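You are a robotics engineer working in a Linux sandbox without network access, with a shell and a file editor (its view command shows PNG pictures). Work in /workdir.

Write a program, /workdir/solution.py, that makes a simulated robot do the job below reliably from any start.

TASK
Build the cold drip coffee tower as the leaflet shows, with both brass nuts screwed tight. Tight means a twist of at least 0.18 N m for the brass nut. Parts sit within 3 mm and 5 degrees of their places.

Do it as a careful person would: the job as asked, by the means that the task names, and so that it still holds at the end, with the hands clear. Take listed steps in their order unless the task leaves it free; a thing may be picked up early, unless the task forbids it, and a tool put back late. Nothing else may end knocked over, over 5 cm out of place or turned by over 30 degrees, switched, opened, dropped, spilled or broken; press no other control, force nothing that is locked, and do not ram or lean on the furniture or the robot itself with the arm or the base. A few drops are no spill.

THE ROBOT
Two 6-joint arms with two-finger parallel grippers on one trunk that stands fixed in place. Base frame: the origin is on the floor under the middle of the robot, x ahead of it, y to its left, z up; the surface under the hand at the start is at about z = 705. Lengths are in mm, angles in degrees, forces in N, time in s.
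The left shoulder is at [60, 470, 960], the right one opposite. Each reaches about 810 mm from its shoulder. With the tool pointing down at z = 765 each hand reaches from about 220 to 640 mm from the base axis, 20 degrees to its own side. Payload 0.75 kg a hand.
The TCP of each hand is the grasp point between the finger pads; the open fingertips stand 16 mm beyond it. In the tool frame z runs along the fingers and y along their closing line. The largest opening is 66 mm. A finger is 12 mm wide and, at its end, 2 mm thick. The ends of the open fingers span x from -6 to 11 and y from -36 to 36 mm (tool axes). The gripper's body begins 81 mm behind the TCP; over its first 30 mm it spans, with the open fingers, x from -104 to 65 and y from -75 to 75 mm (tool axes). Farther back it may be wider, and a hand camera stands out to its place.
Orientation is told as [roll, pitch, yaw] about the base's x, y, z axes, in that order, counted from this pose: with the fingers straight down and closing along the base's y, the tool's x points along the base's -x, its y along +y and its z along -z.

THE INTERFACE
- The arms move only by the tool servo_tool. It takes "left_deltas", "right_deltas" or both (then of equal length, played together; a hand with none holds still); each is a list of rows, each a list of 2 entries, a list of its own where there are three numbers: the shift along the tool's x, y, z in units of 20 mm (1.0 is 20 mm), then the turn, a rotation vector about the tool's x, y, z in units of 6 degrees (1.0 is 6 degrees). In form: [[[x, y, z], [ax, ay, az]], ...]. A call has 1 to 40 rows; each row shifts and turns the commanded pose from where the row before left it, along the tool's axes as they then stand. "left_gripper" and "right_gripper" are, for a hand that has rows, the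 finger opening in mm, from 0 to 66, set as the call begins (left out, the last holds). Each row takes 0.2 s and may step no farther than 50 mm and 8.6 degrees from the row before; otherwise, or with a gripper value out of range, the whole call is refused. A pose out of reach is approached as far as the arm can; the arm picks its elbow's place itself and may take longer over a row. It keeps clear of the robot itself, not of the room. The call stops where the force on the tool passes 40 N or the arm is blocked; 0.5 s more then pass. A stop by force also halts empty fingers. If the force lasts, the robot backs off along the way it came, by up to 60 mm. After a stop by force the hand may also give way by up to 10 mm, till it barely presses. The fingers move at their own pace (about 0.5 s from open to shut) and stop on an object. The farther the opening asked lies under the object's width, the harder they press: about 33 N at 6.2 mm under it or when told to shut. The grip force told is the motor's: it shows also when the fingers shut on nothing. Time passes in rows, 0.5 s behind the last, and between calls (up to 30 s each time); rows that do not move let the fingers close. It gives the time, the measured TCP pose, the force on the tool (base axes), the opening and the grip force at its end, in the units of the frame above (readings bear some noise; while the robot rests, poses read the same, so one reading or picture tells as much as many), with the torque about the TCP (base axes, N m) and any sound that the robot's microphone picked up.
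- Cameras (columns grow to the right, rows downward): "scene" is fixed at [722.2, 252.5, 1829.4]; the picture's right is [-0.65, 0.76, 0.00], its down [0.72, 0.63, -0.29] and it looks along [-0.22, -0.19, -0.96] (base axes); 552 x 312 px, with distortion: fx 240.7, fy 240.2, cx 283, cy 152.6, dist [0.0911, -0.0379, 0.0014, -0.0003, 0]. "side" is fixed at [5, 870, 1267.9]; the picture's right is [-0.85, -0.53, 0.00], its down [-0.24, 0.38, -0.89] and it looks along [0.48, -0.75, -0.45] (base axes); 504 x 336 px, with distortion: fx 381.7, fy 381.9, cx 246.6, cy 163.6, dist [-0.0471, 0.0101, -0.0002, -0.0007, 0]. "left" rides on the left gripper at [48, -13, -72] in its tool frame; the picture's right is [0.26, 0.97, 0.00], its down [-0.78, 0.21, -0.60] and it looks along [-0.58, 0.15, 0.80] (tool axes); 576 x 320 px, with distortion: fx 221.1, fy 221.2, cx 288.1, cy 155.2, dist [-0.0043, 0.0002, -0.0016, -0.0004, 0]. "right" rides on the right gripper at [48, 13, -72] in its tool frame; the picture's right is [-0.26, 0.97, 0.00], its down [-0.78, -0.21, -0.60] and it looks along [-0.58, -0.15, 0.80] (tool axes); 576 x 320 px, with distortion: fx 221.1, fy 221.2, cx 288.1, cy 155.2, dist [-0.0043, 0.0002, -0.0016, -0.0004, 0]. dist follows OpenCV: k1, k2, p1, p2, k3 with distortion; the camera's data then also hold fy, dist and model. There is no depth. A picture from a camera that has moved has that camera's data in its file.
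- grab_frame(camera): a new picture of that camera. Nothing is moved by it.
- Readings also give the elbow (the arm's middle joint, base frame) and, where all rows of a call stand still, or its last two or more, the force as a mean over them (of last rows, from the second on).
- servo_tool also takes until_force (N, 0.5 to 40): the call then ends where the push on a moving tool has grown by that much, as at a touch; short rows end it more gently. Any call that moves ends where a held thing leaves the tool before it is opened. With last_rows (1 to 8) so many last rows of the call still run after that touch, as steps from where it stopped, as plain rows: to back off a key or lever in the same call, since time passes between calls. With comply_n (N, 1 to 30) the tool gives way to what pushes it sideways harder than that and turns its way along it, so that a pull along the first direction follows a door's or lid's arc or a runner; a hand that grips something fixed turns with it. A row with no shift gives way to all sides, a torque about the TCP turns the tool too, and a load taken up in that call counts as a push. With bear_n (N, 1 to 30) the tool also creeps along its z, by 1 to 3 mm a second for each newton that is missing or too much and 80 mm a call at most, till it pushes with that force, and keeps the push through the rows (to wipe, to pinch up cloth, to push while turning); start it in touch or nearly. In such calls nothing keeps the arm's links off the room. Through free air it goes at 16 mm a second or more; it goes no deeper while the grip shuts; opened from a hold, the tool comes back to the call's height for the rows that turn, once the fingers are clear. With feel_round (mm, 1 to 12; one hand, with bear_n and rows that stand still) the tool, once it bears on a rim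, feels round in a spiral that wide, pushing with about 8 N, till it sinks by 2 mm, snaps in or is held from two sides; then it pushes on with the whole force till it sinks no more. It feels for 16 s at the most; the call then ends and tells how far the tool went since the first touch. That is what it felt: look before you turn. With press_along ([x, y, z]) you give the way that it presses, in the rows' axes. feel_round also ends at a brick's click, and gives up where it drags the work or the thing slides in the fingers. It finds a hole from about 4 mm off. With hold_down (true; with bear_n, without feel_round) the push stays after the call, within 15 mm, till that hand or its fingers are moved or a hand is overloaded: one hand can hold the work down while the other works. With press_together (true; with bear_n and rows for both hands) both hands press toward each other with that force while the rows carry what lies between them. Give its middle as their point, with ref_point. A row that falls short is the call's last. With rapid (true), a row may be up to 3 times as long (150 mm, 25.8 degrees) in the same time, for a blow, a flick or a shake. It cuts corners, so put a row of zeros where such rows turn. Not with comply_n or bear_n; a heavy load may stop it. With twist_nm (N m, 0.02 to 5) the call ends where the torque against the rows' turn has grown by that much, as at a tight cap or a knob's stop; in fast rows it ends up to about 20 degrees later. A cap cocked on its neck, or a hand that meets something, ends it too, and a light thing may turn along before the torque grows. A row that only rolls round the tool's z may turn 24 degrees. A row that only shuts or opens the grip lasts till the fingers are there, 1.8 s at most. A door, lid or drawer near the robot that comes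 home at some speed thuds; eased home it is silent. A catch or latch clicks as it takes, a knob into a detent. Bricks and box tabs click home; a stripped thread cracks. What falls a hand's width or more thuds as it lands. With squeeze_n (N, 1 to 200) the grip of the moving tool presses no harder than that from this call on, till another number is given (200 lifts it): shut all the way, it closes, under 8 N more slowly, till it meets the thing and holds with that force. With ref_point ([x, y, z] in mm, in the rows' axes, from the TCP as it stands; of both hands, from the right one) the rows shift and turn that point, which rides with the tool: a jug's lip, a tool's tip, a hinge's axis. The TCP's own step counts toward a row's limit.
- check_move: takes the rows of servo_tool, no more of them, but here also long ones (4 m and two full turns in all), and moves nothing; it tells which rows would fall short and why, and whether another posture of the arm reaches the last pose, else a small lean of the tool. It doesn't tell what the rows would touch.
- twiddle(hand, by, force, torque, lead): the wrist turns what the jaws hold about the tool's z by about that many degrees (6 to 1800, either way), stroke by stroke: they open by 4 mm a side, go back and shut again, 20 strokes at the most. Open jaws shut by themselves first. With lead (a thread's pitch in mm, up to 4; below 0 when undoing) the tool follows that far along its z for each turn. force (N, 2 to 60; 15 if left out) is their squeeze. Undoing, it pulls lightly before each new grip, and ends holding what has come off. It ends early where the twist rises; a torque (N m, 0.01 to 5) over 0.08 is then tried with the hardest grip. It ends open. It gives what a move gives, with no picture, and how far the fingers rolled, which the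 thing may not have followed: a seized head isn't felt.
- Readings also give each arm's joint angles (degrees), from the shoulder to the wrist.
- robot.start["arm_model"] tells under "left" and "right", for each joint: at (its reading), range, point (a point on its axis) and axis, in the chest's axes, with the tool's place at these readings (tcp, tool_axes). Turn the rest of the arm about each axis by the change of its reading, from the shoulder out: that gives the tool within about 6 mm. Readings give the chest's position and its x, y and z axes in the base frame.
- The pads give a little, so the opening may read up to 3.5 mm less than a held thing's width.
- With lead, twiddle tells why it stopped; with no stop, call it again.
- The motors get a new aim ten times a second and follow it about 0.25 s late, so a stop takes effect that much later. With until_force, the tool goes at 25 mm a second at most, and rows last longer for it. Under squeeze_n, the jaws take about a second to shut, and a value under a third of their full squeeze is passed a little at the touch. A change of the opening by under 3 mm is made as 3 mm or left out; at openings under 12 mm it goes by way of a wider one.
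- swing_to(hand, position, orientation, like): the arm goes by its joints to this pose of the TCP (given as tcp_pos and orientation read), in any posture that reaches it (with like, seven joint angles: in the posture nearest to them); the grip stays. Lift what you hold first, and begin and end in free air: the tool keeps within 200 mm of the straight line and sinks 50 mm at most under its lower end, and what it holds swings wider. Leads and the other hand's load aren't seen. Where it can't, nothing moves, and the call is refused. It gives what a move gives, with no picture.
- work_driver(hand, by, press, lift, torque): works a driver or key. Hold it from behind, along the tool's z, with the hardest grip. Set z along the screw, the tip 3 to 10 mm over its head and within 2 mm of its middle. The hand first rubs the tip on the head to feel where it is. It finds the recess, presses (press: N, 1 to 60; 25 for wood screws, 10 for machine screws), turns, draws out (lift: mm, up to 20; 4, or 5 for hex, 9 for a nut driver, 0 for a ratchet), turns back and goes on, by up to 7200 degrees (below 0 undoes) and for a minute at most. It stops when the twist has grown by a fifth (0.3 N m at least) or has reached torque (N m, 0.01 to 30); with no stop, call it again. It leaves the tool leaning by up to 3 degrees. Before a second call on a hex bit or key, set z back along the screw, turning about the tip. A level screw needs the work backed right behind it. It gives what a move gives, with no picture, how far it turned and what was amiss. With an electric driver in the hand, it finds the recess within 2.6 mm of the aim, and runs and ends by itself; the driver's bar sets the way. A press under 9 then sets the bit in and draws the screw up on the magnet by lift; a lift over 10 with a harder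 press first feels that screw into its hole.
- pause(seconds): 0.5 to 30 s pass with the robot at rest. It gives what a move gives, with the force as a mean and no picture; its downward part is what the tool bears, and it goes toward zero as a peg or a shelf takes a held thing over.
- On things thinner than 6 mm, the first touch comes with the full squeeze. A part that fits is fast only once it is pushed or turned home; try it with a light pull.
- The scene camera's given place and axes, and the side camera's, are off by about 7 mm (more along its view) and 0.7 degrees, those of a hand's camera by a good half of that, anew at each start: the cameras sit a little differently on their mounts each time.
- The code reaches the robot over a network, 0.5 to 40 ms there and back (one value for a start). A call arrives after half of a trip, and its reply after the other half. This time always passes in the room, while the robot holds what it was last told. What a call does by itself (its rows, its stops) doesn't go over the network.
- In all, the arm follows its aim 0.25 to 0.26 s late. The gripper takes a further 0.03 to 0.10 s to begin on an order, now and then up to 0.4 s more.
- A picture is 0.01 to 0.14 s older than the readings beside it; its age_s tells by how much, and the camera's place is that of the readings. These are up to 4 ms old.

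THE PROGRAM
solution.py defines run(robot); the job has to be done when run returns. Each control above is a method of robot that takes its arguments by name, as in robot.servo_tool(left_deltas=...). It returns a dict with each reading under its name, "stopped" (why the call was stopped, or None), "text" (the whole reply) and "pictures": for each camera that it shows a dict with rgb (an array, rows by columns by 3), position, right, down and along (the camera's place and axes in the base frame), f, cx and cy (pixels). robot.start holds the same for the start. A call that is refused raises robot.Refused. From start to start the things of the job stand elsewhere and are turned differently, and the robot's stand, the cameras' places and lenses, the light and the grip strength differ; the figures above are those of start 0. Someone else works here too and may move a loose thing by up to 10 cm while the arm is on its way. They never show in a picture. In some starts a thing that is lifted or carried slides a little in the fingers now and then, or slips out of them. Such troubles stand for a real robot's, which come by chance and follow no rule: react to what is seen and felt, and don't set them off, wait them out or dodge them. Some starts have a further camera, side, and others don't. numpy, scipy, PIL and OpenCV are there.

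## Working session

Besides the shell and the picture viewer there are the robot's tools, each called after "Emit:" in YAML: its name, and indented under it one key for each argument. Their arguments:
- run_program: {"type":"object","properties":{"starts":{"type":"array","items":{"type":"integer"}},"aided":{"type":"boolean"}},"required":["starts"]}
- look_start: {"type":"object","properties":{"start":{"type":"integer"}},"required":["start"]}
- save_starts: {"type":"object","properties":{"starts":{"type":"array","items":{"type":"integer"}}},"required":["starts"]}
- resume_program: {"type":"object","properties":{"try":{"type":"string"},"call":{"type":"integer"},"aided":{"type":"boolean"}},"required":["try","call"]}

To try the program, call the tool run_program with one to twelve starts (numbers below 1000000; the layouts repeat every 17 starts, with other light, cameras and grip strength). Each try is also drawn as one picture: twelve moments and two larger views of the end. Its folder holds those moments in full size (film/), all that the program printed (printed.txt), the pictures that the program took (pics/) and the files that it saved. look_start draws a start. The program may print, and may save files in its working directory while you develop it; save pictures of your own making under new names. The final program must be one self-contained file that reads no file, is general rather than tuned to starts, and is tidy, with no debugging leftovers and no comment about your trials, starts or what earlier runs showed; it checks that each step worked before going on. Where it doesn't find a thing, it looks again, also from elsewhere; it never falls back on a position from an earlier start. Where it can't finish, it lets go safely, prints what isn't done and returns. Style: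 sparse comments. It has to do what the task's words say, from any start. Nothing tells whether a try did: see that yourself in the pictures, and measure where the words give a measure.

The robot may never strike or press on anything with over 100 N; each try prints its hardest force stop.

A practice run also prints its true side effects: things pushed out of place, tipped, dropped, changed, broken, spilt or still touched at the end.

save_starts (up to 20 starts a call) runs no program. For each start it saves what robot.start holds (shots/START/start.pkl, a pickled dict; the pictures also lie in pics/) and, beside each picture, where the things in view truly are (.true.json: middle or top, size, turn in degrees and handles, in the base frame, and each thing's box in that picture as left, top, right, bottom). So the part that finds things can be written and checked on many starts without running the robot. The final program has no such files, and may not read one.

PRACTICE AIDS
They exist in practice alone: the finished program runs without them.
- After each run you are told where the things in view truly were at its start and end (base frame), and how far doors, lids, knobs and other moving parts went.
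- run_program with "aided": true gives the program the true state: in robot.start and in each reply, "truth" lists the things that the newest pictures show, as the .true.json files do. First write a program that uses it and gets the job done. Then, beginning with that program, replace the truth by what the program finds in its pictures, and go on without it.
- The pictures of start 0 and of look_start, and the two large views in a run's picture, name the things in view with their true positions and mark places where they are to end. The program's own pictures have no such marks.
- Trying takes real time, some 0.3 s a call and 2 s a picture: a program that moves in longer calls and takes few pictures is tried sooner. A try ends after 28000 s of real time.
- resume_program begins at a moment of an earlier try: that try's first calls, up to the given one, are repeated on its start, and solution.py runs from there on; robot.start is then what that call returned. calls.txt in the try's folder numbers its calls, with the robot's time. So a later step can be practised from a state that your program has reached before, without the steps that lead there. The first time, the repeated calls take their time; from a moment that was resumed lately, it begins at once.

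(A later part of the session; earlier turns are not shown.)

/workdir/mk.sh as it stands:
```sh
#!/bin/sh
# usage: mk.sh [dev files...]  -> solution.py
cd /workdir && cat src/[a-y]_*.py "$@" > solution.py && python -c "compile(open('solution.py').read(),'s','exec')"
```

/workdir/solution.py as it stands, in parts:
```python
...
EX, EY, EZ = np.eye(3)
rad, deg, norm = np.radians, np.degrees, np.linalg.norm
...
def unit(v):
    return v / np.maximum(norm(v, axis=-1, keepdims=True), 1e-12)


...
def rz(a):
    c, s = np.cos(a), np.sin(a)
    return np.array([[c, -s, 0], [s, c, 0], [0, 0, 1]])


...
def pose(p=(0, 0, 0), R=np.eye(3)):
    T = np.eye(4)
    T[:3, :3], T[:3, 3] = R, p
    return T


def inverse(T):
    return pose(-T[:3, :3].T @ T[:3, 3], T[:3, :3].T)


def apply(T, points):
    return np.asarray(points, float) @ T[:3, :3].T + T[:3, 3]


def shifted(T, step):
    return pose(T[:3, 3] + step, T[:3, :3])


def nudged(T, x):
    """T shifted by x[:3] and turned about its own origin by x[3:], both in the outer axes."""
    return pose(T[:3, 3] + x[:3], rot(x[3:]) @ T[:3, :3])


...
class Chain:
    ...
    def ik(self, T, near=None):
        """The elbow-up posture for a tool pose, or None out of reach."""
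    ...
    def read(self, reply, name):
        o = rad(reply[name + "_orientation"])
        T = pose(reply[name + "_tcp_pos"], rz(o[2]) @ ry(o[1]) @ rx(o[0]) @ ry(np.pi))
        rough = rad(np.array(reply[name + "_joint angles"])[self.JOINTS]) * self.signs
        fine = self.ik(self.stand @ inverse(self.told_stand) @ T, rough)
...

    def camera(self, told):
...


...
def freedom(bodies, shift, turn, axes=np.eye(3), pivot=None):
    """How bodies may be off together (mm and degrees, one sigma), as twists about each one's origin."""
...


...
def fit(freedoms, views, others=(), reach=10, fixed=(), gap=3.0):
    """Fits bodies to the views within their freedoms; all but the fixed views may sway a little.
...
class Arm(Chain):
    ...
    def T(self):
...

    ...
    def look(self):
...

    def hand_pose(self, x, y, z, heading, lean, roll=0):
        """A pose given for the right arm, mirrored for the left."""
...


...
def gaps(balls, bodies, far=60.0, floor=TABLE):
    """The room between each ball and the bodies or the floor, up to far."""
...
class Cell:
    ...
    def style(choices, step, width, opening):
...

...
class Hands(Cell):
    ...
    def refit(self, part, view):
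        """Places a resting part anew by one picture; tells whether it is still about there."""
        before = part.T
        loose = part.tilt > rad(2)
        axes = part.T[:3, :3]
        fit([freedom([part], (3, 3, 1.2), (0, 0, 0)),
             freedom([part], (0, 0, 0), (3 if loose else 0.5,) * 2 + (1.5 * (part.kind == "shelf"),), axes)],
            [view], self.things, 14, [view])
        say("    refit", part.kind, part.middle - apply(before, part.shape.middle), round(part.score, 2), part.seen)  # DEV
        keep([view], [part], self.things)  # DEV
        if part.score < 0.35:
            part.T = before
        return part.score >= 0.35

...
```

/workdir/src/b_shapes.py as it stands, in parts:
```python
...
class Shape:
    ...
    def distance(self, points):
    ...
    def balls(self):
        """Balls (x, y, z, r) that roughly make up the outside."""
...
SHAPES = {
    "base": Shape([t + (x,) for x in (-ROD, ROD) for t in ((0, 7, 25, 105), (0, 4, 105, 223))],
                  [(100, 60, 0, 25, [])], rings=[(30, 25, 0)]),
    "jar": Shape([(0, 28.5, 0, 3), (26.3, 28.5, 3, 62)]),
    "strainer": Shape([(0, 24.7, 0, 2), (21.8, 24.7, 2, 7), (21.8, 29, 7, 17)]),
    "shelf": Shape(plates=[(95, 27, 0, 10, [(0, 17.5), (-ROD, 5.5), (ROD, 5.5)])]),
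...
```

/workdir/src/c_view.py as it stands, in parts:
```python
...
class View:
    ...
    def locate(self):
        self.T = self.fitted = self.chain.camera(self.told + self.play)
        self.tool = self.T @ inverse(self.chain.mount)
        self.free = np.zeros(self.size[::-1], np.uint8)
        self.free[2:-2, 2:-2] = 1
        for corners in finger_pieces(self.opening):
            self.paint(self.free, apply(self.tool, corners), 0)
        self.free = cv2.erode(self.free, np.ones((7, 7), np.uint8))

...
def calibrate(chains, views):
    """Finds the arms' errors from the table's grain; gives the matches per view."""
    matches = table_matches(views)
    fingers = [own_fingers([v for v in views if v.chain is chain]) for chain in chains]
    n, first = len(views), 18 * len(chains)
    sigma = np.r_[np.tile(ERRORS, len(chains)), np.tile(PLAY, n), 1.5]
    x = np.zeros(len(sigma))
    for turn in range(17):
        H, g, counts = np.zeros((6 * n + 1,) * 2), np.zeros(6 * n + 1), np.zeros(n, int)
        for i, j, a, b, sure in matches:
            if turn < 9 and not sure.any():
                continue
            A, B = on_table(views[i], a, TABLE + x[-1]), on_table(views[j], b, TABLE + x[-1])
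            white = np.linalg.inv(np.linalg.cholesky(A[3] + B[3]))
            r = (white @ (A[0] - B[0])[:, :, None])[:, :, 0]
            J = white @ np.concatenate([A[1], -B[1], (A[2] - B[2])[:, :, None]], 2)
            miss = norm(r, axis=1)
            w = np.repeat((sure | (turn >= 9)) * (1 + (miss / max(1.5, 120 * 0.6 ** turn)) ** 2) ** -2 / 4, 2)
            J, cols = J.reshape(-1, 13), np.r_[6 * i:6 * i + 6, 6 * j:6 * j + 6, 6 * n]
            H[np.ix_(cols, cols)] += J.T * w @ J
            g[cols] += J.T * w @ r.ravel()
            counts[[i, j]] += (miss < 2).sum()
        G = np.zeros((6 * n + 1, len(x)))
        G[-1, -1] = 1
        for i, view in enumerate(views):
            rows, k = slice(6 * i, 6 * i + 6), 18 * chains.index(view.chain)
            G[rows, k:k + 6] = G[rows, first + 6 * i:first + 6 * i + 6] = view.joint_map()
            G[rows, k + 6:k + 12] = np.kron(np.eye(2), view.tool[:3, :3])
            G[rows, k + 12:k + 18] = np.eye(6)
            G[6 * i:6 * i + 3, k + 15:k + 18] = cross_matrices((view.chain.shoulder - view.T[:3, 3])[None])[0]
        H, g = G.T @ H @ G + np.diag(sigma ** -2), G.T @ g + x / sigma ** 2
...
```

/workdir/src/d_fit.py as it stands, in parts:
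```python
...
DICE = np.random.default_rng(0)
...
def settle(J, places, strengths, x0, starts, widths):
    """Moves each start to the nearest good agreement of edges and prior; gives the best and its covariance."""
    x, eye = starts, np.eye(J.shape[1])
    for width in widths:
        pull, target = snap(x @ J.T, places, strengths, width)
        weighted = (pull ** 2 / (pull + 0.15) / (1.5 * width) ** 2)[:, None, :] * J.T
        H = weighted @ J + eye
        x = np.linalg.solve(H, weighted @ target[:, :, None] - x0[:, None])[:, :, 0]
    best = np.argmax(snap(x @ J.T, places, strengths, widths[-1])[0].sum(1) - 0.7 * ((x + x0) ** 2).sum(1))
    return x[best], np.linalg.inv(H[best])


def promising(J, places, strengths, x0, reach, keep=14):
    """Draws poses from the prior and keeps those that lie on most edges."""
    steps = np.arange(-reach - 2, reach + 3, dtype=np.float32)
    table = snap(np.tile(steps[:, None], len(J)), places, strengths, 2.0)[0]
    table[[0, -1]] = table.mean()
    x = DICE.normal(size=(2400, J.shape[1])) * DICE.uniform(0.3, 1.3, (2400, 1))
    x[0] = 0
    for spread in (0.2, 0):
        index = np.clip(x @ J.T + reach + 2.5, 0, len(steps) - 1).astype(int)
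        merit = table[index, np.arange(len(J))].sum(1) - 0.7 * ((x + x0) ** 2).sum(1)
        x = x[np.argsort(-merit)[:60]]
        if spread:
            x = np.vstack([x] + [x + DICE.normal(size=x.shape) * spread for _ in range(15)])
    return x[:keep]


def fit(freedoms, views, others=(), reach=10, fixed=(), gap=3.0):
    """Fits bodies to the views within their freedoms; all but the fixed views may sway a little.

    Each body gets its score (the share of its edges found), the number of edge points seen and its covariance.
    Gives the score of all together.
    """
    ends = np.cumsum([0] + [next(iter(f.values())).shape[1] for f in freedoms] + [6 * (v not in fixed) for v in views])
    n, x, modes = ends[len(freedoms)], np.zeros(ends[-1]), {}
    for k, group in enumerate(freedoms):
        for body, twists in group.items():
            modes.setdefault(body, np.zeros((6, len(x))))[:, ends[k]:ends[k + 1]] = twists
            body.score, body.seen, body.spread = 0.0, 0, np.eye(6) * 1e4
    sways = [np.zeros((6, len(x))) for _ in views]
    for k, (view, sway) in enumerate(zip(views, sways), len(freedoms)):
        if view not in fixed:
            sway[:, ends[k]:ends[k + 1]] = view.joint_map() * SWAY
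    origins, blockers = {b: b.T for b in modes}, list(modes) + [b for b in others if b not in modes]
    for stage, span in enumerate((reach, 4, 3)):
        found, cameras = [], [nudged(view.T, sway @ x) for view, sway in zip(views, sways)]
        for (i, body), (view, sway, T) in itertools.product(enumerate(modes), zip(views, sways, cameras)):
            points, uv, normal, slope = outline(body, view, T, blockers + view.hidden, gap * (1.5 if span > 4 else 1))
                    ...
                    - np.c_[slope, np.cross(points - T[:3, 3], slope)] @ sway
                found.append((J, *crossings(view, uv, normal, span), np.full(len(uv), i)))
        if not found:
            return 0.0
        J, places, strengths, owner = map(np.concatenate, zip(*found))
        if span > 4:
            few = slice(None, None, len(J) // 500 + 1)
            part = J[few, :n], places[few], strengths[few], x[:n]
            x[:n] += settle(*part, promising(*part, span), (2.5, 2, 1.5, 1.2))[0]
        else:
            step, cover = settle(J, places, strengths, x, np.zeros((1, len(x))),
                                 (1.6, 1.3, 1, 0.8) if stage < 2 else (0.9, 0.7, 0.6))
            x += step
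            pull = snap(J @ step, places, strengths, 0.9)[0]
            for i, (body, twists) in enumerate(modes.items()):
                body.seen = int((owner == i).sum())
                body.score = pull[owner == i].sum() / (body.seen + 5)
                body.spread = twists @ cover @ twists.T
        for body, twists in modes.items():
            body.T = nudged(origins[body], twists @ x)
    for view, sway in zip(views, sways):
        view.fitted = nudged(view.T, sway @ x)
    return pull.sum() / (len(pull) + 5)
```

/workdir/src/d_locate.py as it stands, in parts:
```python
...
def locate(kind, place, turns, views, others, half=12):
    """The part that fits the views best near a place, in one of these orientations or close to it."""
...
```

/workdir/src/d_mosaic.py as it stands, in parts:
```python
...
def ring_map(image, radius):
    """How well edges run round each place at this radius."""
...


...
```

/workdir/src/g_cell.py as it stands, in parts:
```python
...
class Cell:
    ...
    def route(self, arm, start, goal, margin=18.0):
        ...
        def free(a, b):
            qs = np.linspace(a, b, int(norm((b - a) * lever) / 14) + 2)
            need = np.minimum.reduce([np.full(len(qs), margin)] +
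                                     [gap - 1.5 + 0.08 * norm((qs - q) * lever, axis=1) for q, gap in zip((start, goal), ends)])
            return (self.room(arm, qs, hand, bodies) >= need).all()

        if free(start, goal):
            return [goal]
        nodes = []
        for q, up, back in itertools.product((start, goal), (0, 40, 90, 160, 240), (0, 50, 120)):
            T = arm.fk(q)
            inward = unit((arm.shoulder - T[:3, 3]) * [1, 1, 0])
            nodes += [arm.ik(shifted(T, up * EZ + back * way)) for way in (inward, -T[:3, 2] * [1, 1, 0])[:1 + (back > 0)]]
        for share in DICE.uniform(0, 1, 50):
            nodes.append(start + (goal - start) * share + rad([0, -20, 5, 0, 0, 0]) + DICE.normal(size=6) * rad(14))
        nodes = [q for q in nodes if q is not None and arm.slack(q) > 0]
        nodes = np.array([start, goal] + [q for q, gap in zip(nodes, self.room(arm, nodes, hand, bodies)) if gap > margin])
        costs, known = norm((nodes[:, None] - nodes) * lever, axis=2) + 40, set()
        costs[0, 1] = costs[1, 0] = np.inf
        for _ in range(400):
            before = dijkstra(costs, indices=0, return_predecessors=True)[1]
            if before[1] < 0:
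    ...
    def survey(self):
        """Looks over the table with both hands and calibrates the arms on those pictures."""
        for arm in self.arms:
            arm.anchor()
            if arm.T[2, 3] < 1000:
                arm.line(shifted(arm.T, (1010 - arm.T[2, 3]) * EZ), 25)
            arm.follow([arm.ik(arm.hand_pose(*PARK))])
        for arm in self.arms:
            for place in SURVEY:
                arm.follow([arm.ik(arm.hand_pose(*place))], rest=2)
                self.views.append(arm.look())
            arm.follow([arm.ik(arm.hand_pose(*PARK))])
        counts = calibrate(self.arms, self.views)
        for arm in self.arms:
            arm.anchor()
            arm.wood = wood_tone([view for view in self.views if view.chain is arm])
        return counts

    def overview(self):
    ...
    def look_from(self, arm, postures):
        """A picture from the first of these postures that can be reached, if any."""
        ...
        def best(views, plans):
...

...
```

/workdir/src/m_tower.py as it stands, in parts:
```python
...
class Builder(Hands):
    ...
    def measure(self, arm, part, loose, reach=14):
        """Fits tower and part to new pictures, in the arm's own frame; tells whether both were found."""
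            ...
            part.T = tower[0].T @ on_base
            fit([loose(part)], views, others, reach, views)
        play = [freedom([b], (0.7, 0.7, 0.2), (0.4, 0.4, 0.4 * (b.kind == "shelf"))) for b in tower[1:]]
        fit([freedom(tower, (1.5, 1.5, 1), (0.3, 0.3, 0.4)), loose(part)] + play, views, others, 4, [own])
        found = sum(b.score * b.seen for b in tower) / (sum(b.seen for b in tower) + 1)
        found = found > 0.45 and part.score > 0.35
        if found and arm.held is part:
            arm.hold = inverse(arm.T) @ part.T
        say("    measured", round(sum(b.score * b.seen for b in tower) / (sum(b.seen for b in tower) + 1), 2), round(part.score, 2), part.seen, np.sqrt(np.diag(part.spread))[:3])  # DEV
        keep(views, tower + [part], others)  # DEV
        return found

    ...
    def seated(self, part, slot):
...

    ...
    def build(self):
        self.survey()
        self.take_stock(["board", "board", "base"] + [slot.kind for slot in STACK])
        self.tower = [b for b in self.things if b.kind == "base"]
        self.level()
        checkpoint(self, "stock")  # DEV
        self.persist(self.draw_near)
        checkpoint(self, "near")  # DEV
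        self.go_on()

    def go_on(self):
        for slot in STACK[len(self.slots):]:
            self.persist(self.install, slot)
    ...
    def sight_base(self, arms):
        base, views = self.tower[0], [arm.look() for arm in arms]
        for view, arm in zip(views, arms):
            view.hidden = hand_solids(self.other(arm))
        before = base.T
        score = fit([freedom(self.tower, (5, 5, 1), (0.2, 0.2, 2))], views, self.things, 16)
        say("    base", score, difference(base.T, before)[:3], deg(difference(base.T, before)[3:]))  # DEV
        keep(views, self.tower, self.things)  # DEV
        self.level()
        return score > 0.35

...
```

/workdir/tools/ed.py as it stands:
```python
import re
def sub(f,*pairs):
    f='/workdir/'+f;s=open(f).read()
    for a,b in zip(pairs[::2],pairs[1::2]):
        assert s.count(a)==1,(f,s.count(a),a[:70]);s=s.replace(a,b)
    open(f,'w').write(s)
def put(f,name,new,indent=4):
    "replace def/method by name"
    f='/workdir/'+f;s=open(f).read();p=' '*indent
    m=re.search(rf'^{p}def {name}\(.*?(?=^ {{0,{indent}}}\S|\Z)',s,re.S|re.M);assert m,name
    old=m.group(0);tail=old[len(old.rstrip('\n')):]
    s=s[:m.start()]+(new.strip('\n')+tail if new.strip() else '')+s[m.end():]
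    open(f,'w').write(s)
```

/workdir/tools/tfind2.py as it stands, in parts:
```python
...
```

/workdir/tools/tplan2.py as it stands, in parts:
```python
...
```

```bash
cd /workdir && cat src/d_mosaic.py; cat dev/full.py; cat dev/rec.py
```

```text
# ---------------------------------------------------------------- finding the things

PITCH = 2.5
PLAN = np.stack(np.meshgrid(np.arange(170, 860, PITCH), np.arange(-800, 800, PITCH), indexing="ij"), -1)


def tones(rgb):
    """Lightness, redness and blueness, as logarithms."""
    r, g, b = np.moveaxis(np.log(rgb + 12), -1, 0)
    return np.stack([(r + g + b) / 3, r - g, b - g], -1)


def laid_flat(view, plan, z):
    """The view's colours at the plan's points at a height, and the weight of each."""
    points = np.dstack([plan, np.full(plan.shape[:2], z)])
    uv, depth = view.project(points)
    weight = view.sees(uv) * (depth > 50) * np.clip((680 - norm(points - view.T[:3, 3], axis=2)) / 250, 0, 1)
    return cv2.remap(view.smooth, uv.astype(np.float32), None, cv2.INTER_LINEAR), weight.astype(np.float32)


def wood_tone(views):
    flats = [laid_flat(view, PLAN[76:200:3, 90:530:3], TABLE) for view in views]
    seen = tones(np.vstack([rgb[weight > 0] for rgb, weight in flats]))
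    return np.median(seen[seen[:, 1] - seen[:, 2] > 0.3], axis=0)


def mosaic(views, plan, z):
    """The views laid over each other at a height: tones, counted from the wood's, and edge directions."""
    total, weights = np.zeros((*plan.shape[:2], 5), np.float32), np.zeros(plan.shape[:2], np.float32)
    for view in views:
        rgb, weight = laid_flat(view, plan, z)
        image = tones(rgb) - view.chain.wood
        dx, dy = (cv2.Sobel(image, -1, k, 1 - k, scale=1 / 8) / TONE_SPREAD for k in (0, 1))
        xx, xy, yy = (dx * dx).sum(2), (dx * dy).sum(2), (dy * dy).sum(2)
        total += np.dstack([image, np.dstack([xx - yy, 2 * xy]) / (xx + yy + 0.15)[..., None]]) * weight[..., None]
        weights += weight
    return np.where(weights[..., None] > 0.2, total / (weights[..., None] + 1e-6), np.nan)


DARK_BRASS = (-0.65, -0.03, -0.39)
# kind: its tones in the mosaic, the radius of its spot, the heights of that spot, the heights of its rim
LOOKS = {"board": ([(-0.06, -0.31, 0.37), (0.3, -0.25, 0.25)], 0, [9], []),
         "base": ([(-0.09, -0.06, 0.17)], 0, [25], []),
         "tank": ([(0.04, -0.48, 0.59)], 27.5, [33], [71, 80]),
         "cup": ([(0, -0.59, 0.07)], 26, [33], [62, 71]),
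         "jar": ([(-0.11, 0.05, -0.09)], 27.5, [33], [62, 71]),
         "lid": ([(-0.75, -0.28, 0.3)], 28, [17], [12, 17, 25]),
         "spreader": ([(0.46, -0.29, 0.33)], 27, [17], [17, 25]),
         "strainer": ([(0.05, -0.28, 0.31)], 27, [17], [17, 25]),
         "filter": ([(0.1, -0.26, 0.31)], 23, [9], [4, 12]),
         "shelf": ([(-0.06, -0.07, 0.17)], 0, [17], []),
         "sleeve": ([(-0.27, -0.02, -0.36), DARK_BRASS], 9, [60, 12], []),
         "valve": ([(-0.2, -0.02, -0.3), DARK_BRASS], 6, [95, 12], []),
         "nut": ([(-0.25, -0.06, -0.41), DARK_BRASS], 13.5, [17], [17, 25])}
TONE_SPREAD = np.float32([0.16, 0.06, 0.055])


def likeness(image, kind):
    return np.nan_to_num(np.max([1 / (1 + (((image[..., :3] - np.float32(tone)) / TONE_SPREAD) ** 2).sum(-1) / 6) ** 2
                                 for tone in LOOKS[kind][0]], axis=0)).astype(np.float32)


def not_brass(sleeve, view):
    """How many points along the upper half of a sleeve show another colour than brass."""
    uv = view.project(apply(sleeve.T, np.outer(np.arange(40, 83, 2), EZ)))[0]
    u, v = uv[view.sees(uv)].round().astype(int).T
    return (tones(cv2.GaussianBlur(view.smooth, (0, 0), 4)[v, u])[:, 2] - view.chain.wood[2] > -0.25).sum()


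def spot_map(image, kind):
    """How much each place looks like a round spot of the kind's tones, and how much like its tones alone."""
    r = LOOKS[kind][1] / PITCH
    image = np.nan_to_num(image[..., :3])
    inner, outer = cv2.GaussianBlur(image, (0, 0), 0.35 * r), cv2.GaussianBlur(image, (0, 0), 0.15 * r)
    steps = [np.round((1.3 * r + 1) * rz(a)[:2, 0]).astype(int) for a in np.arange(16) * np.pi / 8]
    contrast = np.sort([(((np.roll(outer, step, (0, 1)) - inner) / TONE_SPREAD) ** 2).sum(2) for step in steps], axis=0)
    like = likeness(inner, kind)
    return like * (contrast / (contrast + 1.5))[2:7].mean(0), like


def ring_map(image, radius):
    """How well edges run round each place at this radius."""
    x, y = np.mgrid[-15:16, -15:16] * PITCH
    band, twice = np.exp(-0.5 * ((np.hypot(x, y) - radius) / 1.5) ** 2), 2 * np.arctan2(y, x)
    return sum(cv2.filter2D(np.nan_to_num(image[..., k]), -1, np.float32(band * wave / band.sum()))
               for k, wave in ((3, np.cos(twice)), (4, np.sin(twice))))


def plate_map(image, kind):
    """How well the kind's rectangle covers its tones at each place, and at which turn."""
    dx, dy = SHAPES[kind].plates[0][:2]
    half = int(np.hypot(dx, dy) / PITCH) + 8
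    grid = np.dstack(np.mgrid[-half:half + 1, -half:half + 1]) * PITCH
    like, turns, maps = likeness(image, kind), rad(np.arange(0, 180, 4)), []
    for turn in turns:
        beyond = (abs(grid @ rz(turn)[:2, :2]) - [dx, dy]).max(2)
        inside, rim = beyond < 0, abs(beyond - 8) < 6
        maps.append(cv2.filter2D(like, -1, np.float32(inside / inside.sum() - 0.8 * rim / rim.sum()),
                                 borderType=cv2.BORDER_CONSTANT))
    return np.max(maps, axis=0), turns[np.argmax(maps, axis=0)]


def beyond(bodies, places):
    """How far places lie outside the bodies' common outline, seen from above."""
    sides = ConvexHull(np.vstack([apply(b.T, b.shape.corners)[:, :2] for b in bodies])).equations
    return (places[..., :2] @ sides[:, :2].T + sides[:, 2]).max(-1)


def remote(bodies, places):
    """Whether places lie far from the boards and all else that is known of the job."""
    return sum(b.kind == "board" for b in bodies) > 1 and beyond(bodies, places) > 130


def proposals(kind, plan, image_at, taken, unlikely):
    """The likeliest places for a kind, each with its turn and likeness, away from the bodies that have taken theirs."""
    _, radius, heights, rims = LOOKS[kind]
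    if radius:
        strength, like = np.max([spot_map(image_at(z), kind) for z in heights], axis=0)
        turn = 0 * like
        if rims:
            strength = 0.25 * strength + np.max([ring_map(image_at(z), radius) for z in rims], axis=0).clip(0) * like ** 0.5
    else:
        strength, turn = plate_map(image_at(heights[0]), kind)
        like = strength.copy()
    strength = strength * (1 - 0.7 * unlikely)
    while True:
        k = np.unravel_index(strength.argmax(), strength.shape)
        if strength[k] <= 0.01:
            return
        strength[norm(plan - plan[k], axis=2) < (18 if radius else SHAPES[kind].plates[0][1] * 1.2)] = 0
        if not any(covers(b, plan[k]) for b in taken if b.kind != "board" or kind == "board"):
            yield plan[k], turn[k], like[k]


def covers(body, place):
    """Whether a place lies within the body's outline, seen from above."""
    corners = apply(body.T, body.shape.corners)[:, :2]
    return cv2.pointPolygonTest(cv2.convexHull(np.float32(corners)), tuple(map(float, place[:2])), False) > 0


def clashes(a, b):
    return a.shape.distance(apply(inverse(a.T) @ b.T, b.shape.fixed[::3, :3])).min() < -5 or \
        norm(a.middle - b.middle) < 12


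def stood_up(body, views, others):
    """The body standing level on the table or a board, if that fits the pictures as well."""
    if body.tilt > rad(16):
        return body
    raised = body.kind not in ("base", "board") and any(covers(b, body.middle) for b in others if b.kind == "board")
    level = Body(body.kind, pose([*body.middle[:2], TABLE + 9 * raised], levelled(body.T)[:3, :3]))
    views = best_views(views, body.middle, 9)
    fit([freedom([level], (1.5, 1.5, 1.2), (0, 0, 1.0 * bool(body.shape.plates)))], views, near(body, others), 6, views)
    return level if level.score > body.score - 0.025 else body


def search(kind, plan, floor, image_at, views, others, count, sure):
    """The bodies of a kind that fit the pictures best, as many as wanted and found."""
    places = proposals(kind, plan, image_at, others if floor == TABLE else [], remote(others, plan))
    places, found = list(itertools.islice(places, 2 * count + 3)), []
    for turns in (leanings(0, 12, 24), leanings(38, 52, 66, 80, 94, 108, 180)):
        for place, turn, like in places:
            if not any(b.merit > sure and covers(b, place) for b in found):
                found.append(locate(kind, np.r_[place, floor], [rz(turn)] if SHAPES[kind].plates else turns, views, others))
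                found[-1].merit += 0.6 * like - 0.3 * remote(others, place)
        best = []
        for body in sorted(found, key=lambda b: -b.merit):
            if not any(clashes(b, body) for b in best + others if (b.kind == "board") == (kind == "board")):
                best.append(body)
        best = best[:count]
        if SHAPES[kind].plates or len(best) == count and best[-1].merit > sure:
            break
    search.log.append((kind, [round(b.merit, 2) for b in best], sorted([round(b.merit, 2) for b in found if b not in best and not any(norm(b.middle - c.middle) < 30 for c in best)])[-1:]))  # DEV
    return [b for b in best if b.merit > UNSURE]


search.log = []  # DEV
SURE, LIKELY, UNSURE = 1.4, 1.2, 0.9


def find(kinds, views, known, plan=PLAN, floor=TABLE, sure=SURE):
    """Finds things of these kinds that rest at about one height among the known ones."""
    image_at = functools.cache(lambda z: mosaic(views, plan, floor + z))
    found = []
    for kind in LOOKS:
        if kind in kinds:
            found += search(kind, plan, floor, image_at, views, known + found, kinds.count(kind), sure)
    for k, body in enumerate(found):
        others = known + found[:k] + found[k + 1:]
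        finer = locate(body.kind, np.r_[body.middle[:2], floor], [body.T[:3, :3]], views, others, 4)
        found[k] = stood_up(finer, views, others) if floor == TABLE else finer
        found[k].merit, found[k].floor = body.merit, floor
    return found


def patch(place, half):
    """The part of the plan round a place."""
    i, j = np.unravel_index(norm(PLAN - place[:2], axis=2).argmin(), PLAN.shape[:2])
    n = int(half / PITCH)
    return PLAN[max(i - n, 0):i + n, max(j - n, 0):j + n]
def run(robot):
    robot=ROBOT[0]=Recorder(robot);cell=Builder(robot)
    try: cell.build();print('DONE',robot.t)
    except MISHAPS as t: traceback.print_exc(file=sys.stdout);cell.give_up();print('GAVE UP',t)
    except Exception: traceback.print_exc(file=sys.stdout)
    quiet()


import sys, pickle, time as _time, traceback, os, io, glob
np.set_printoptions(precision=2, suppress=True, linewidth=220)
class Recorder:
    def __init__(s, robot, n=0):
        s.robot, s.start, s.Refused, s.n = robot, robot.start, robot.Refused, n
        s.f = open('log.pkl', 'wb'); pickle.dump(robot.start, s.f); s.last = robot.start; s.truth = robot.start.get('truth', []); s.t = robot.start['time']
    def __getattr__(s, name):
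        if name.startswith('__'): raise AttributeError(name)
        def f(**k):
            s.n += 1
            try: r = getattr(s.robot, name)(**k)
            except s.Refused as e:
                pickle.dump((name, k, str(e)), s.f); raise
            pickle.dump((name, k, {a:b for a,b in r.items() if a!='pictures'}), s.f); s.f.flush(); s.last = r
            if r.get('stopped'): print('  STOP', s.n, r['stopped'], '|', r['text'][-200:].replace('\n',' '), flush=True)
            elif any(w in r.get('text','').lower() for w in ('sound','heard','thud','click','crack')): print('  SOUND', s.n, [l for l in r['text'].split('\n') if any(w in l.lower() for w in ('sound','heard','thud','click','crack'))], flush=True)
            if 'truth' in r: s.truth = r['truth']
            if 'time' in r: s.t = r['time']
            return r
        return f
KIND={'amber jar':'jar','jar strainer':'strainer','grounds cup':'cup','stemmed filter':'filter','drip spreader':'spreader','water tank':'tank','needle valve':'valve','tank lid':'lid','tower shelf':'shelf','brass sleeve':'sleeve','brass nut':'nut','drip tower base':'base','glassware board':'board','tower parts board':'board'}
def true_body(t):
    k=KIND[t['name']];return Body(k,pose([t['centre'][0],t['centre'][1],t['centre'][2]-t['size'][2]/2 if k!='board' else 705],rz(rad(t['yaw']))))
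class _P(pickle.Pickler):
    def persistent_id(s,o):
        if isinstance(o,type) and globals().get(o.__name__) is o: return ('c',o.__name__)
        if isinstance(o,Recorder): return ('r',)
        if isinstance(o,Shape):
            for k,v in SHAPES.items():
                if v is o: return ('s',k)
class _U(pickle.Unpickler):
    def persistent_load(s,p):
        return globals().get(p[1]) if p[0]=='c' else s.robot if p[0]=='r' else SHAPES[p[1]]
def _get(v): return {k:x for k,x in v.__dict__.items() if k not in('smooth','ridges')}
def _set(v,d): v.__dict__.update(d);v.ridges=None;v.smooth=cv2.GaussianBlur(v.rgb.astype(np.float32),(0,0),0.5)
View.__getstate__=_get;View.__setstate__=_set
def dump(o,name):
    with open(name,'wb') as f:_P(f).dump(o)
def load(name,robot=None):
    with open(name,'rb') as f:
        u=_U(f);u.robot=robot;return u.load()
KEPT=[];ROBOT=[None]
def say(*a):
    print(f'{ROBOT[0].n:4d}' if ROBOT[0] else '',*[round(float(x),2) if isinstance(x,(float,np.floating)) else x for x in a],flush=True)
def keep(views,bodies,others):
    if not ROBOT[0]: return
    vs=[copy.copy(v) for v in views]
    for v in vs: c=v.chain;v.chain=Chain.__new__(Chain);v.chain.__dict__.update({k:x for k,x in c.__dict__.items() if k not in('arms','robot','held')})
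    dump((ROBOT[0].n,vs,[Body(b.kind,b.T) for b in bodies],[Body(b.kind,b.T,b.shape) for b in others if b not in bodies]),f'kept{ROBOT[0].n:04d}.pkl')
def troubled(cell,t):
    print(f'!! TROUBLE call {ROBOT[0].n} t {ROBOT[0].t:.0f}: {t} @',' > '.join(f.name for f in traceback.extract_tb(t.__traceback__)[1:]),flush=True)
    if not isinstance(t,Trouble): traceback.print_exception(t,file=sys.stdout)
    cell.n=ROBOT[0].n;dump(cell,f'ck_trouble{cell.n}.pkl')
def checkpoint(cell,name):
    cell.n=ROBOT[0].n;dump(cell,f'ck_{name}.pkl');print(f'== checkpoint {name} call {cell.n} t {ROBOT[0].t:.0f} cpu {_time.process_time():.0f}',flush=True)
def resume(robot,file):
    robot=ROBOT[0]=Recorder(robot);cell=load(glob.glob('/workdir/'+file)[0],robot);robot.n=getattr(cell,'n',0)
    for k,v in dict(tried=[],goal=None,setbacks=0).items(): cell.__dict__.setdefault(k,v)
    cell.fixtures=list(TRUNK)+[f for f in cell.fixtures if f.kind in('clutter','socket')]
    for a in cell.arms: a.note(robot.start)
    for a in cell.arms: a.anchor()
    return cell
def seed(cell,TR):
    cell.things=[true_body(t) for t in TR]
    for b,t in zip(cell.things,TR):
        vs=sorted([v for v in cell.views if v.sees(v.project(b.middle[None])[0])[0]],key=lambda v:norm(v.T[:3,3]-b.middle))[:12]
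        for _ in(0,1):fit([freedom([b],(4,4,1.5 if t['tilt'] else .3),(10,10,1) if t['tilt'] else (.1,.1,1))],vs,cell.things)
    cell.tower=[b for b in cell.things if b.kind=='base'];cell.level()
def quiet(): print('\n'+' '*2000)
```

```bash
cd /workdir && grep -n "spread\b\|\.fitted\|counts\|\.seen\b" src/*.py | grep -v "# DEV" | cut -c1-170; python - <<'EOF'
exec(open('tools/ed.py').read())
sub('src/c_view.py','''        self.T = self.fitted = self.chain.camera(self.told + self.play)
''','''        self.T = self.chain.camera(self.told + self.play)
        self.fitted = self.T  # DEV
''','''    """Finds the arms' errors from the table's grain; gives the matches per view."""''','''    """Finds the arms' errors from the table's grain."""''',
'''        H, g, counts = np.zeros((6 * n + 1,) * 2), np.zeros(6 * n + 1), np.zeros(n, int)
''','''        H, g = np.zeros((6 * n + 1,) * 2), np.zeros(6 * n + 1)
''','''            counts[[i, j]] += (miss < 2).sum()
''','','''    return counts
''','')
sub('src/g_cell.py','''        counts = calibrate(self.arms, self.views)
''','''        calibrate(self.arms, self.views)
''','''        return counts
''','')
sub('src/d_fit.py','''gives the best and its covariance."""''','''gives the best."""''',
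'''    return x[best], np.linalg.inv(H[best])
''','''    return x[best]
''','''    Each body gets its score (the share of its edges found), the number of edge points seen and its covariance.
''','''    Each body gets its score (the share of its edges found) and the number of edge points seen.
''','''            body.score, body.seen, body.spread = 0.0, 0, np.eye(6) * 1e4
''','''            body.score, body.seen = 0.0, 0
''','''(2.5, 2, 1.5, 1.2))[0]
''','''(2.5, 2, 1.5, 1.2))
''','''            step, cover = settle(J, places, strengths, x, np.zeros((1, len(x))),
                                 (1.6, 1.3, 1, 0.8) if stage < 2 else (0.9, 0.7, 0.6))
''','''            widths = (1.6, 1.3, 1, 0.8) if stage < 2 else (0.9, 0.7, 0.6)
            step = settle(J, places, strengths, x, np.zeros((1, len(x))), widths)
''','''            for i, (body, twists) in enumerate(modes.items()):
''','''            for i, body in enumerate(modes):
''','''                body.spread = twists @ cover @ twists.T
''','','''    for view, sway in zip(views, sways):
        view.fitted = nudged(view.T, sway @ x)
''','''    for view, sway in zip(views, sways):  # DEV
        view.fitted = nudged(view.T, sway @ x)  # DEV
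''','''    for spread in (0.2, 0):''','''    for scatter in (0.2, 0):''','''        if spread:
            x = np.vstack([x] + [x + DICE.normal(size=x.shape) * spread for''','''        if scatter:
            x = np.vstack([x] + [x + DICE.normal(size=x.shape) * scatter for''')
sub('src/m_tower.py',''', part.seen, np.sqrt(np.diag(part.spread))[:3])  # DEV''',''', part.seen)  # DEV''',
'''        self.go_on()

    def go_on(self):
        for slot''','''        self.go_on()  # DEV

    def go_on(self):  # DEV
        for slot''')
EOF
cat > final.sh <<'EOF'
#!/bin/sh
cd /workdir && cat src/[a-y]_*.py | python -c "
import sys,re
t=sys.stdin.read()
t=t.replace('        self.go_on()  # DEV\n\n','')
t=''.join(l for l in t.splitlines(True) if not l.rstrip().endswith('# DEV'))
compile(t,'s','exec');open('solution.py','w').write(t)"
EOF
chmod +x final.sh; ./final.sh; wc solution.py; grep -n "DEV\|say(\|keep(\|checkpoint\|troubled\|open(\|print(" solution.py; python - <<'EOF'
import ast,re,collections
src=open('/workdir/solution.py').read();t=ast.parse(src)
names=collections.Counter(re.findall(r'[A-Za-z_]\w*',src))
print('once:',[n for n in {x.name for x in ast.walk(t) if isinstance(x,(ast.FunctionDef,ast.ClassDef))}|{x.id for x in ast.walk(t) if isinstance(x,ast.Name)and isinstance(x.ctx,ast.Store)}|{x.attr for x in ast.walk(t) if isinstance(x,ast.Attribute) and isinstance(x.ctx,ast.Store)} if names[n]<2])
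for f in ast.walk(t):
    if isinstance(f,ast.FunctionDef):
        st={x.id for x in ast.walk(f) if isinstance(x,ast.Name) and isinstance(x.ctx,ast.Store)}|{a.arg for a in f.args.args}
        ld={x.id for x in ast.walk(f) if isinstance(x,ast.Name) and isinstance(x.ctx,ast.Load)}
        if st-ld-{'_','self'}: print(f.name,st-ld-{'_'})
import builtins
g={};exec(src,g)
allst={x.id for x in ast.walk(t) if isinstance(x,ast.Name) and isinstance(x.ctx,ast.Store)}|{x.arg for x in ast.walk(t) if isinstance(x,ast.arg)}|{x.name for x in ast.walk(t) if isinstance(x,(ast.FunctionDef,ast.ExceptHandler))}
print('undefined',{x.id for x in ast.walk(t) if isinstance(x,ast.Name)}-allst-set(g)-set(dir(builtins)))
print('long',[(i+1,len(l)) for i,l in enumerate(src.split('\n')) if len(l)>120])
EOF
```

```text
src/b_shapes.py:91:                          for z in spread(z0, z1, small, 2.5) for a in turns])
src/b_shapes.py:113:def spread(a, b, r, pitch=1.3):
src/b_shapes.py:120:    return np.array(list(itertools.product(spread(x0, x1, r), spread(y0, y1, r), spread(z0, z1, r), [r])))
src/b_shapes.py:128:        self.score, self.seen = 0.0, 0
src/c_view.py:28:        self.T = self.fitted = self.chain.camera(self.told + self.play)
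src/c_view.py:142:        H, g, counts = np.zeros((6 * n + 1,) * 2), np.zeros(6 * n + 1), np.zeros(n, int)
src/c_view.py:155:            counts[[i, j]] += (miss < 2).sum()
src/c_view.py:177:    return counts
src/d_fit.py:75:    for spread in (0.2, 0):
src/d_fit.py:79:        if spread:
src/d_fit.py:80:            x = np.vstack([x] + [x + DICE.normal(size=x.shape) * spread for _ in range(15)])
src/d_fit.py:95:            body.score, body.seen, body.spread = 0.0, 0, np.eye(6) * 1e4
src/d_fit.py:122:                body.seen = int((owner == i).sum())
src/d_fit.py:123:                body.score = pull[owner == i].sum() / (body.seen + 5)
src/d_fit.py:124:                body.spread = twists @ cover @ twists.T
src/d_fit.py:128:        view.fitted = nudged(view.T, sway @ x)
src/d_locate.py:80:        evidence = body.seen ** 1.1 / (body.seen + min(1.8 * body.shape.radius, 90))
src/f_room.py:73:    Things as brown as the table escape that, so away from the known things the table counts as crowded.
src/g_cell.py:27:        """The least gap in each posture; to the other arm it counts 25 mm less."""
src/g_cell.py:113:        counts = calibrate(self.arms, self.views)
src/g_cell.py:117:        return counts
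src/m_tower.py:81:            trials.append((part.seen * (part.score - 0.4) - doubt, part.T))
src/m_tower.py:108:        found = sum(b.score * b.seen for b in tower) / (sum(b.seen for b in tower) + 1)
  2280  14109 109427 solution.py
2280:        print(f"Stopped: {trouble}. Not done: " + (", ".join(s.kind for s in STACK[len(builder.slots):]) or "parking"))
once: []
sight_base {'before'}
undefined set()
long [(382, 123), (553, 125), (707, 122), (887, 124), (930, 124), (1316, 128), (1325, 123), (1329, 123), (1395, 123), (1604, 123), (1684, 122), (1999, 125), (2199, 121), (2219, 122)]
```

```bash
cd /workdir && python - <<'EOF'
exec(open('tools/ed.py').read())
sub('src/m_tower.py','''        before = base.T
        score = fit([freedom(self.tower, (5''','''        before = base.T  # DEV
        score = fit([freedom(self.tower, (5''','''        base, views = self.tower[0], [arm.look() for arm in arms]
''','''        base = self.tower[0]  # DEV
        views = [arm.look() for arm in arms]
''')
EOF
./final.sh; awk 'length>120{print NR": "$0}' solution.py
```

```text
382:     return [(np.array(p, float) + [0, opening / 2, 0]) * [1, side, 1] for side in (1, -1) for p in (tip + mid, bump, root)]
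553:             chain.offsets, chain.mount, chain.stand = zeros, nudged(chain.told_mount, mount), nudged(chain.told_stand, stand)
707:         u, v = (np.clip(np.float32(uv[:, k] + 0.5) + np.float32(shifts[:, k, None]), 0, view.size[k] - 1).astype(np.int32)
887:             strength = 0.25 * strength + np.max([ring_map(image_at(z), radius) for z in rims], axis=0).clip(0) * like ** 0.5
930:                 found.append(locate(kind, np.r_[place, floor], [rz(turn)] if SHAPES[kind].plates else turns, views, others))
1316:                                      [gap - 1.5 + 0.08 * norm((qs - q) * lever, axis=1) for q, gap in zip((start, goal), ends)])
1325:             nodes += [arm.ik(shifted(T, up * EZ + back * way)) for way in (inward, -T[:3, 2] * [1, 1, 0])[:1 + (back > 0)]]
1329:         nodes = np.array([start, goal] + [q for q, gap in zip(nodes, self.room(arm, nodes, hand, bodies)) if gap > margin])
1395:                     views += self.look_from(arm, [arm.ik(shifted(arm.hand_pose(*place), up * EZ)) for up in (-20, 30, 80)])
1604:                     k = np.argmax(worst + 3 * np.minimum(worst - 4, 0) + 0.15 * (first[live] + second) - style.costs[live])
1684:         room = np.min([gaps(np.c_[places + z * EZ, 0 * places[:, 0]], bodies, 110, floor=0) for z in (5, 40, 80)], axis=0)
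1999:             if self.measure(arm, part, lambda b: freedom([b], (1.8, 1.8, 2.5), (2.5, 2.5, 0.5))) and self.seated(part, slot):
2199:         for T, back in [(T, np.eye(4)) for T in poses] + [(poses[0], pose((0, 0, -50))), (poses[-1], pose((0, 0, -35)))]:
2219:             room = [min(b.shape.distance(apply(inverse(b.T) @ S, balls[:, :3])).min() for b in bodies) - 6 for S in steps]
```

```bash
cd /workdir && python - <<'EOF'
exec(open('tools/ed.py').read())
sub('src/b_shapes.py','''    return [(np.array(p, float) + [0, opening / 2, 0]) * [1, side, 1] for side in (1, -1) for p in (tip + mid, bump, root)]
''','''    return [(np.array(piece, float) + [0, opening / 2, 0]) * [1, side, 1]
            for side in (1, -1) for piece in (tip + mid, bump, root)]
''')
sub('src/c_view.py','''            chain.offsets, chain.mount, chain.stand = zeros, nudged(chain.told_mount, mount), nudged(chain.told_stand, stand)
''','''            chain.offsets = zeros
            chain.mount, chain.stand = nudged(chain.told_mount, mount), nudged(chain.told_stand, stand)
''')
sub('src/d_locate.py','''        u, v = (np.clip(np.float32(uv[:, k] + 0.5) + np.float32(shifts[:, k, None]), 0, view.size[k] - 1).astype(np.int32)
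                for k in (0, 1))
''','''        u, v = ((np.float32(uv[:, k] + 0.5) + np.float32(shifts[:, k, None])).clip(0, last - 1).astype(np.int32)
                for k, last in enumerate(view.size))
''')
sub('src/d_mosaic.py','''            strength = 0.25 * strength + np.max([ring_map(image_at(z), radius) for z in rims], axis=0).clip(0) * like ** 0.5
''','''            rings = np.max([ring_map(image_at(z), radius) for z in rims], axis=0)
            strength = 0.25 * strength + rings.clip(0) * like ** 0.5
''','''                found.append(locate(kind, np.r_[place, floor], [rz(turn)] if SHAPES[kind].plates else turns, views, others))
''','''                tried = [rz(turn)] if SHAPES[kind].plates else turns
                found.append(locate(kind, np.r_[place, floor], tried, views, others))
''')
sub('src/g_cell.py','''            need = np.minimum.reduce([np.full(len(qs), margin)] +
                                     [gap - 1.5 + 0.08 * norm((qs - q) * lever, axis=1) for q, gap in zip((start, goal), ends)])
            return (self.room(arm, qs, hand, bodies) >= need).all()
''','''            needs = [gap - 1.5 + 0.08 * norm((qs - q) * lever, axis=1) for q, gap in zip((start, goal), ends)]
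            return (self.room(arm, qs, hand, bodies) >= np.minimum(*needs).clip(max=margin)).all()
''','''            inward = unit((arm.shoulder - T[:3, 3]) * [1, 1, 0])
            nodes += [arm.ik(shifted(T, up * EZ + back * way)) for way in (inward, -T[:3, 2] * [1, 1, 0])[:1 + (back > 0)]]
''','''            ways = unit((arm.shoulder - T[:3, 3]) * [1, 1, 0]), -T[:3, 2] * [1, 1, 0]
            nodes += [arm.ik(shifted(T, up * EZ + back * way)) for way in ways[:1 + (back > 0)]]
''','''        nodes = np.array([start, goal] + [q for q, gap in zip(nodes, self.room(arm, nodes, hand, bodies)) if gap > margin])
''','''        nodes = [q for q, gap in zip(nodes, self.room(arm, nodes, hand, bodies)) if gap > margin]
        nodes = np.array([start, goal] + nodes)
''','''                    views += self.look_from(arm, [arm.ik(shifted(arm.hand_pose(*place), up * EZ)) for up in (-20, 30, 80)])
''','''                    T = arm.hand_pose(*place)
                    views += self.look_from(arm, [arm.ik(shifted(T, up * EZ)) for up in (-20, 30, 80)])
''')
sub('src/k_hands.py','''                    k = np.argmax(worst + 3 * np.minimum(worst - 4, 0) + 0.15 * (first[live] + second) - style.costs[live])
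''','''                    worth = worst + 3 * np.minimum(worst - 4, 0) + 0.15 * (first[live] + second)
                    k = np.argmax(worth - style.costs[live])
''','''        room = np.min([gaps(np.c_[places + z * EZ, 0 * places[:, 0]], bodies, 110, floor=0) for z in (5, 40, 80)], axis=0)
''','''        probes = np.array([np.c_[places + z * EZ, np.zeros(len(places))] for z in (5, 40, 80)])
        room = gaps(probes, bodies, 110, floor=0).min(0)
''')
sub('src/m_tower.py','''            if self.measure(arm, part, lambda b: freedom([b], (1.8, 1.8, 2.5), (2.5, 2.5, 0.5))) and self.seated(part, slot):
''','''            found = self.measure(arm, part, lambda b: freedom([b], (1.8, 1.8, 2.5), (2.5, 2.5, 0.5)))
            if found and self.seated(part, slot):
''','''        for T, back in [(T, np.eye(4)) for T in poses] + [(poses[0], pose((0, 0, -50))), (poses[-1], pose((0, 0, -35)))]:
            tools = [T @ G @ back for G in grasps]
''','''        for T, back in [(T, 0) for T in poses] + [(poses[0], 50), (poses[-1], 35)]:
            tools = [T @ G @ pose((0, 0, -back)) for G in grasps]
''','''            room = [min(b.shape.distance(apply(inverse(b.T) @ S, balls[:, :3])).min() for b in bodies) - 6 for S in steps]
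''','''            room = [min(b.shape.distance(apply(inverse(b.T) @ S, balls[:, :3])).min() - 6 for b in bodies)
                    for S in steps]
''')
EOF
./final.sh; awk 'length>120{print NR": "$0}' solution.py; python tools/tplan2.py 9 10; python tools/tfind2.py runs/033_start54 | tail -3 | cut -c1-300
```

```text
9 rods 12 13 | jar 14 l35 | str 12 l35 | she 9 l15 | cup 14 l35 | fil 12 l35 | spr 14 l20 | sle 15 l42 | sle 14 l42 | she none | [detour 8] | nut 14 l28 | nut 14 l20 | tan 14 l60 | val 13 l35 | lid 13 l28
10 rods 11 12 | jar 14 l35 | str 12 l35 | she 8 l15 | cup -6 l90 | [detour 14] | fil 12 l35 | spr 14 l28 | sle 15 l42 | sle 14 l42 | she 10 l20 | nut 13 l28 | nut 5 l10 | tan 15 l35 | val 13 l35 | lid 13 l28
033_start54: 17 25s | boa 1.78/1.15 spr 1.89/1.27 str 2.07/1.35 fil 1.84/1.15 val 1.41/0.95
```

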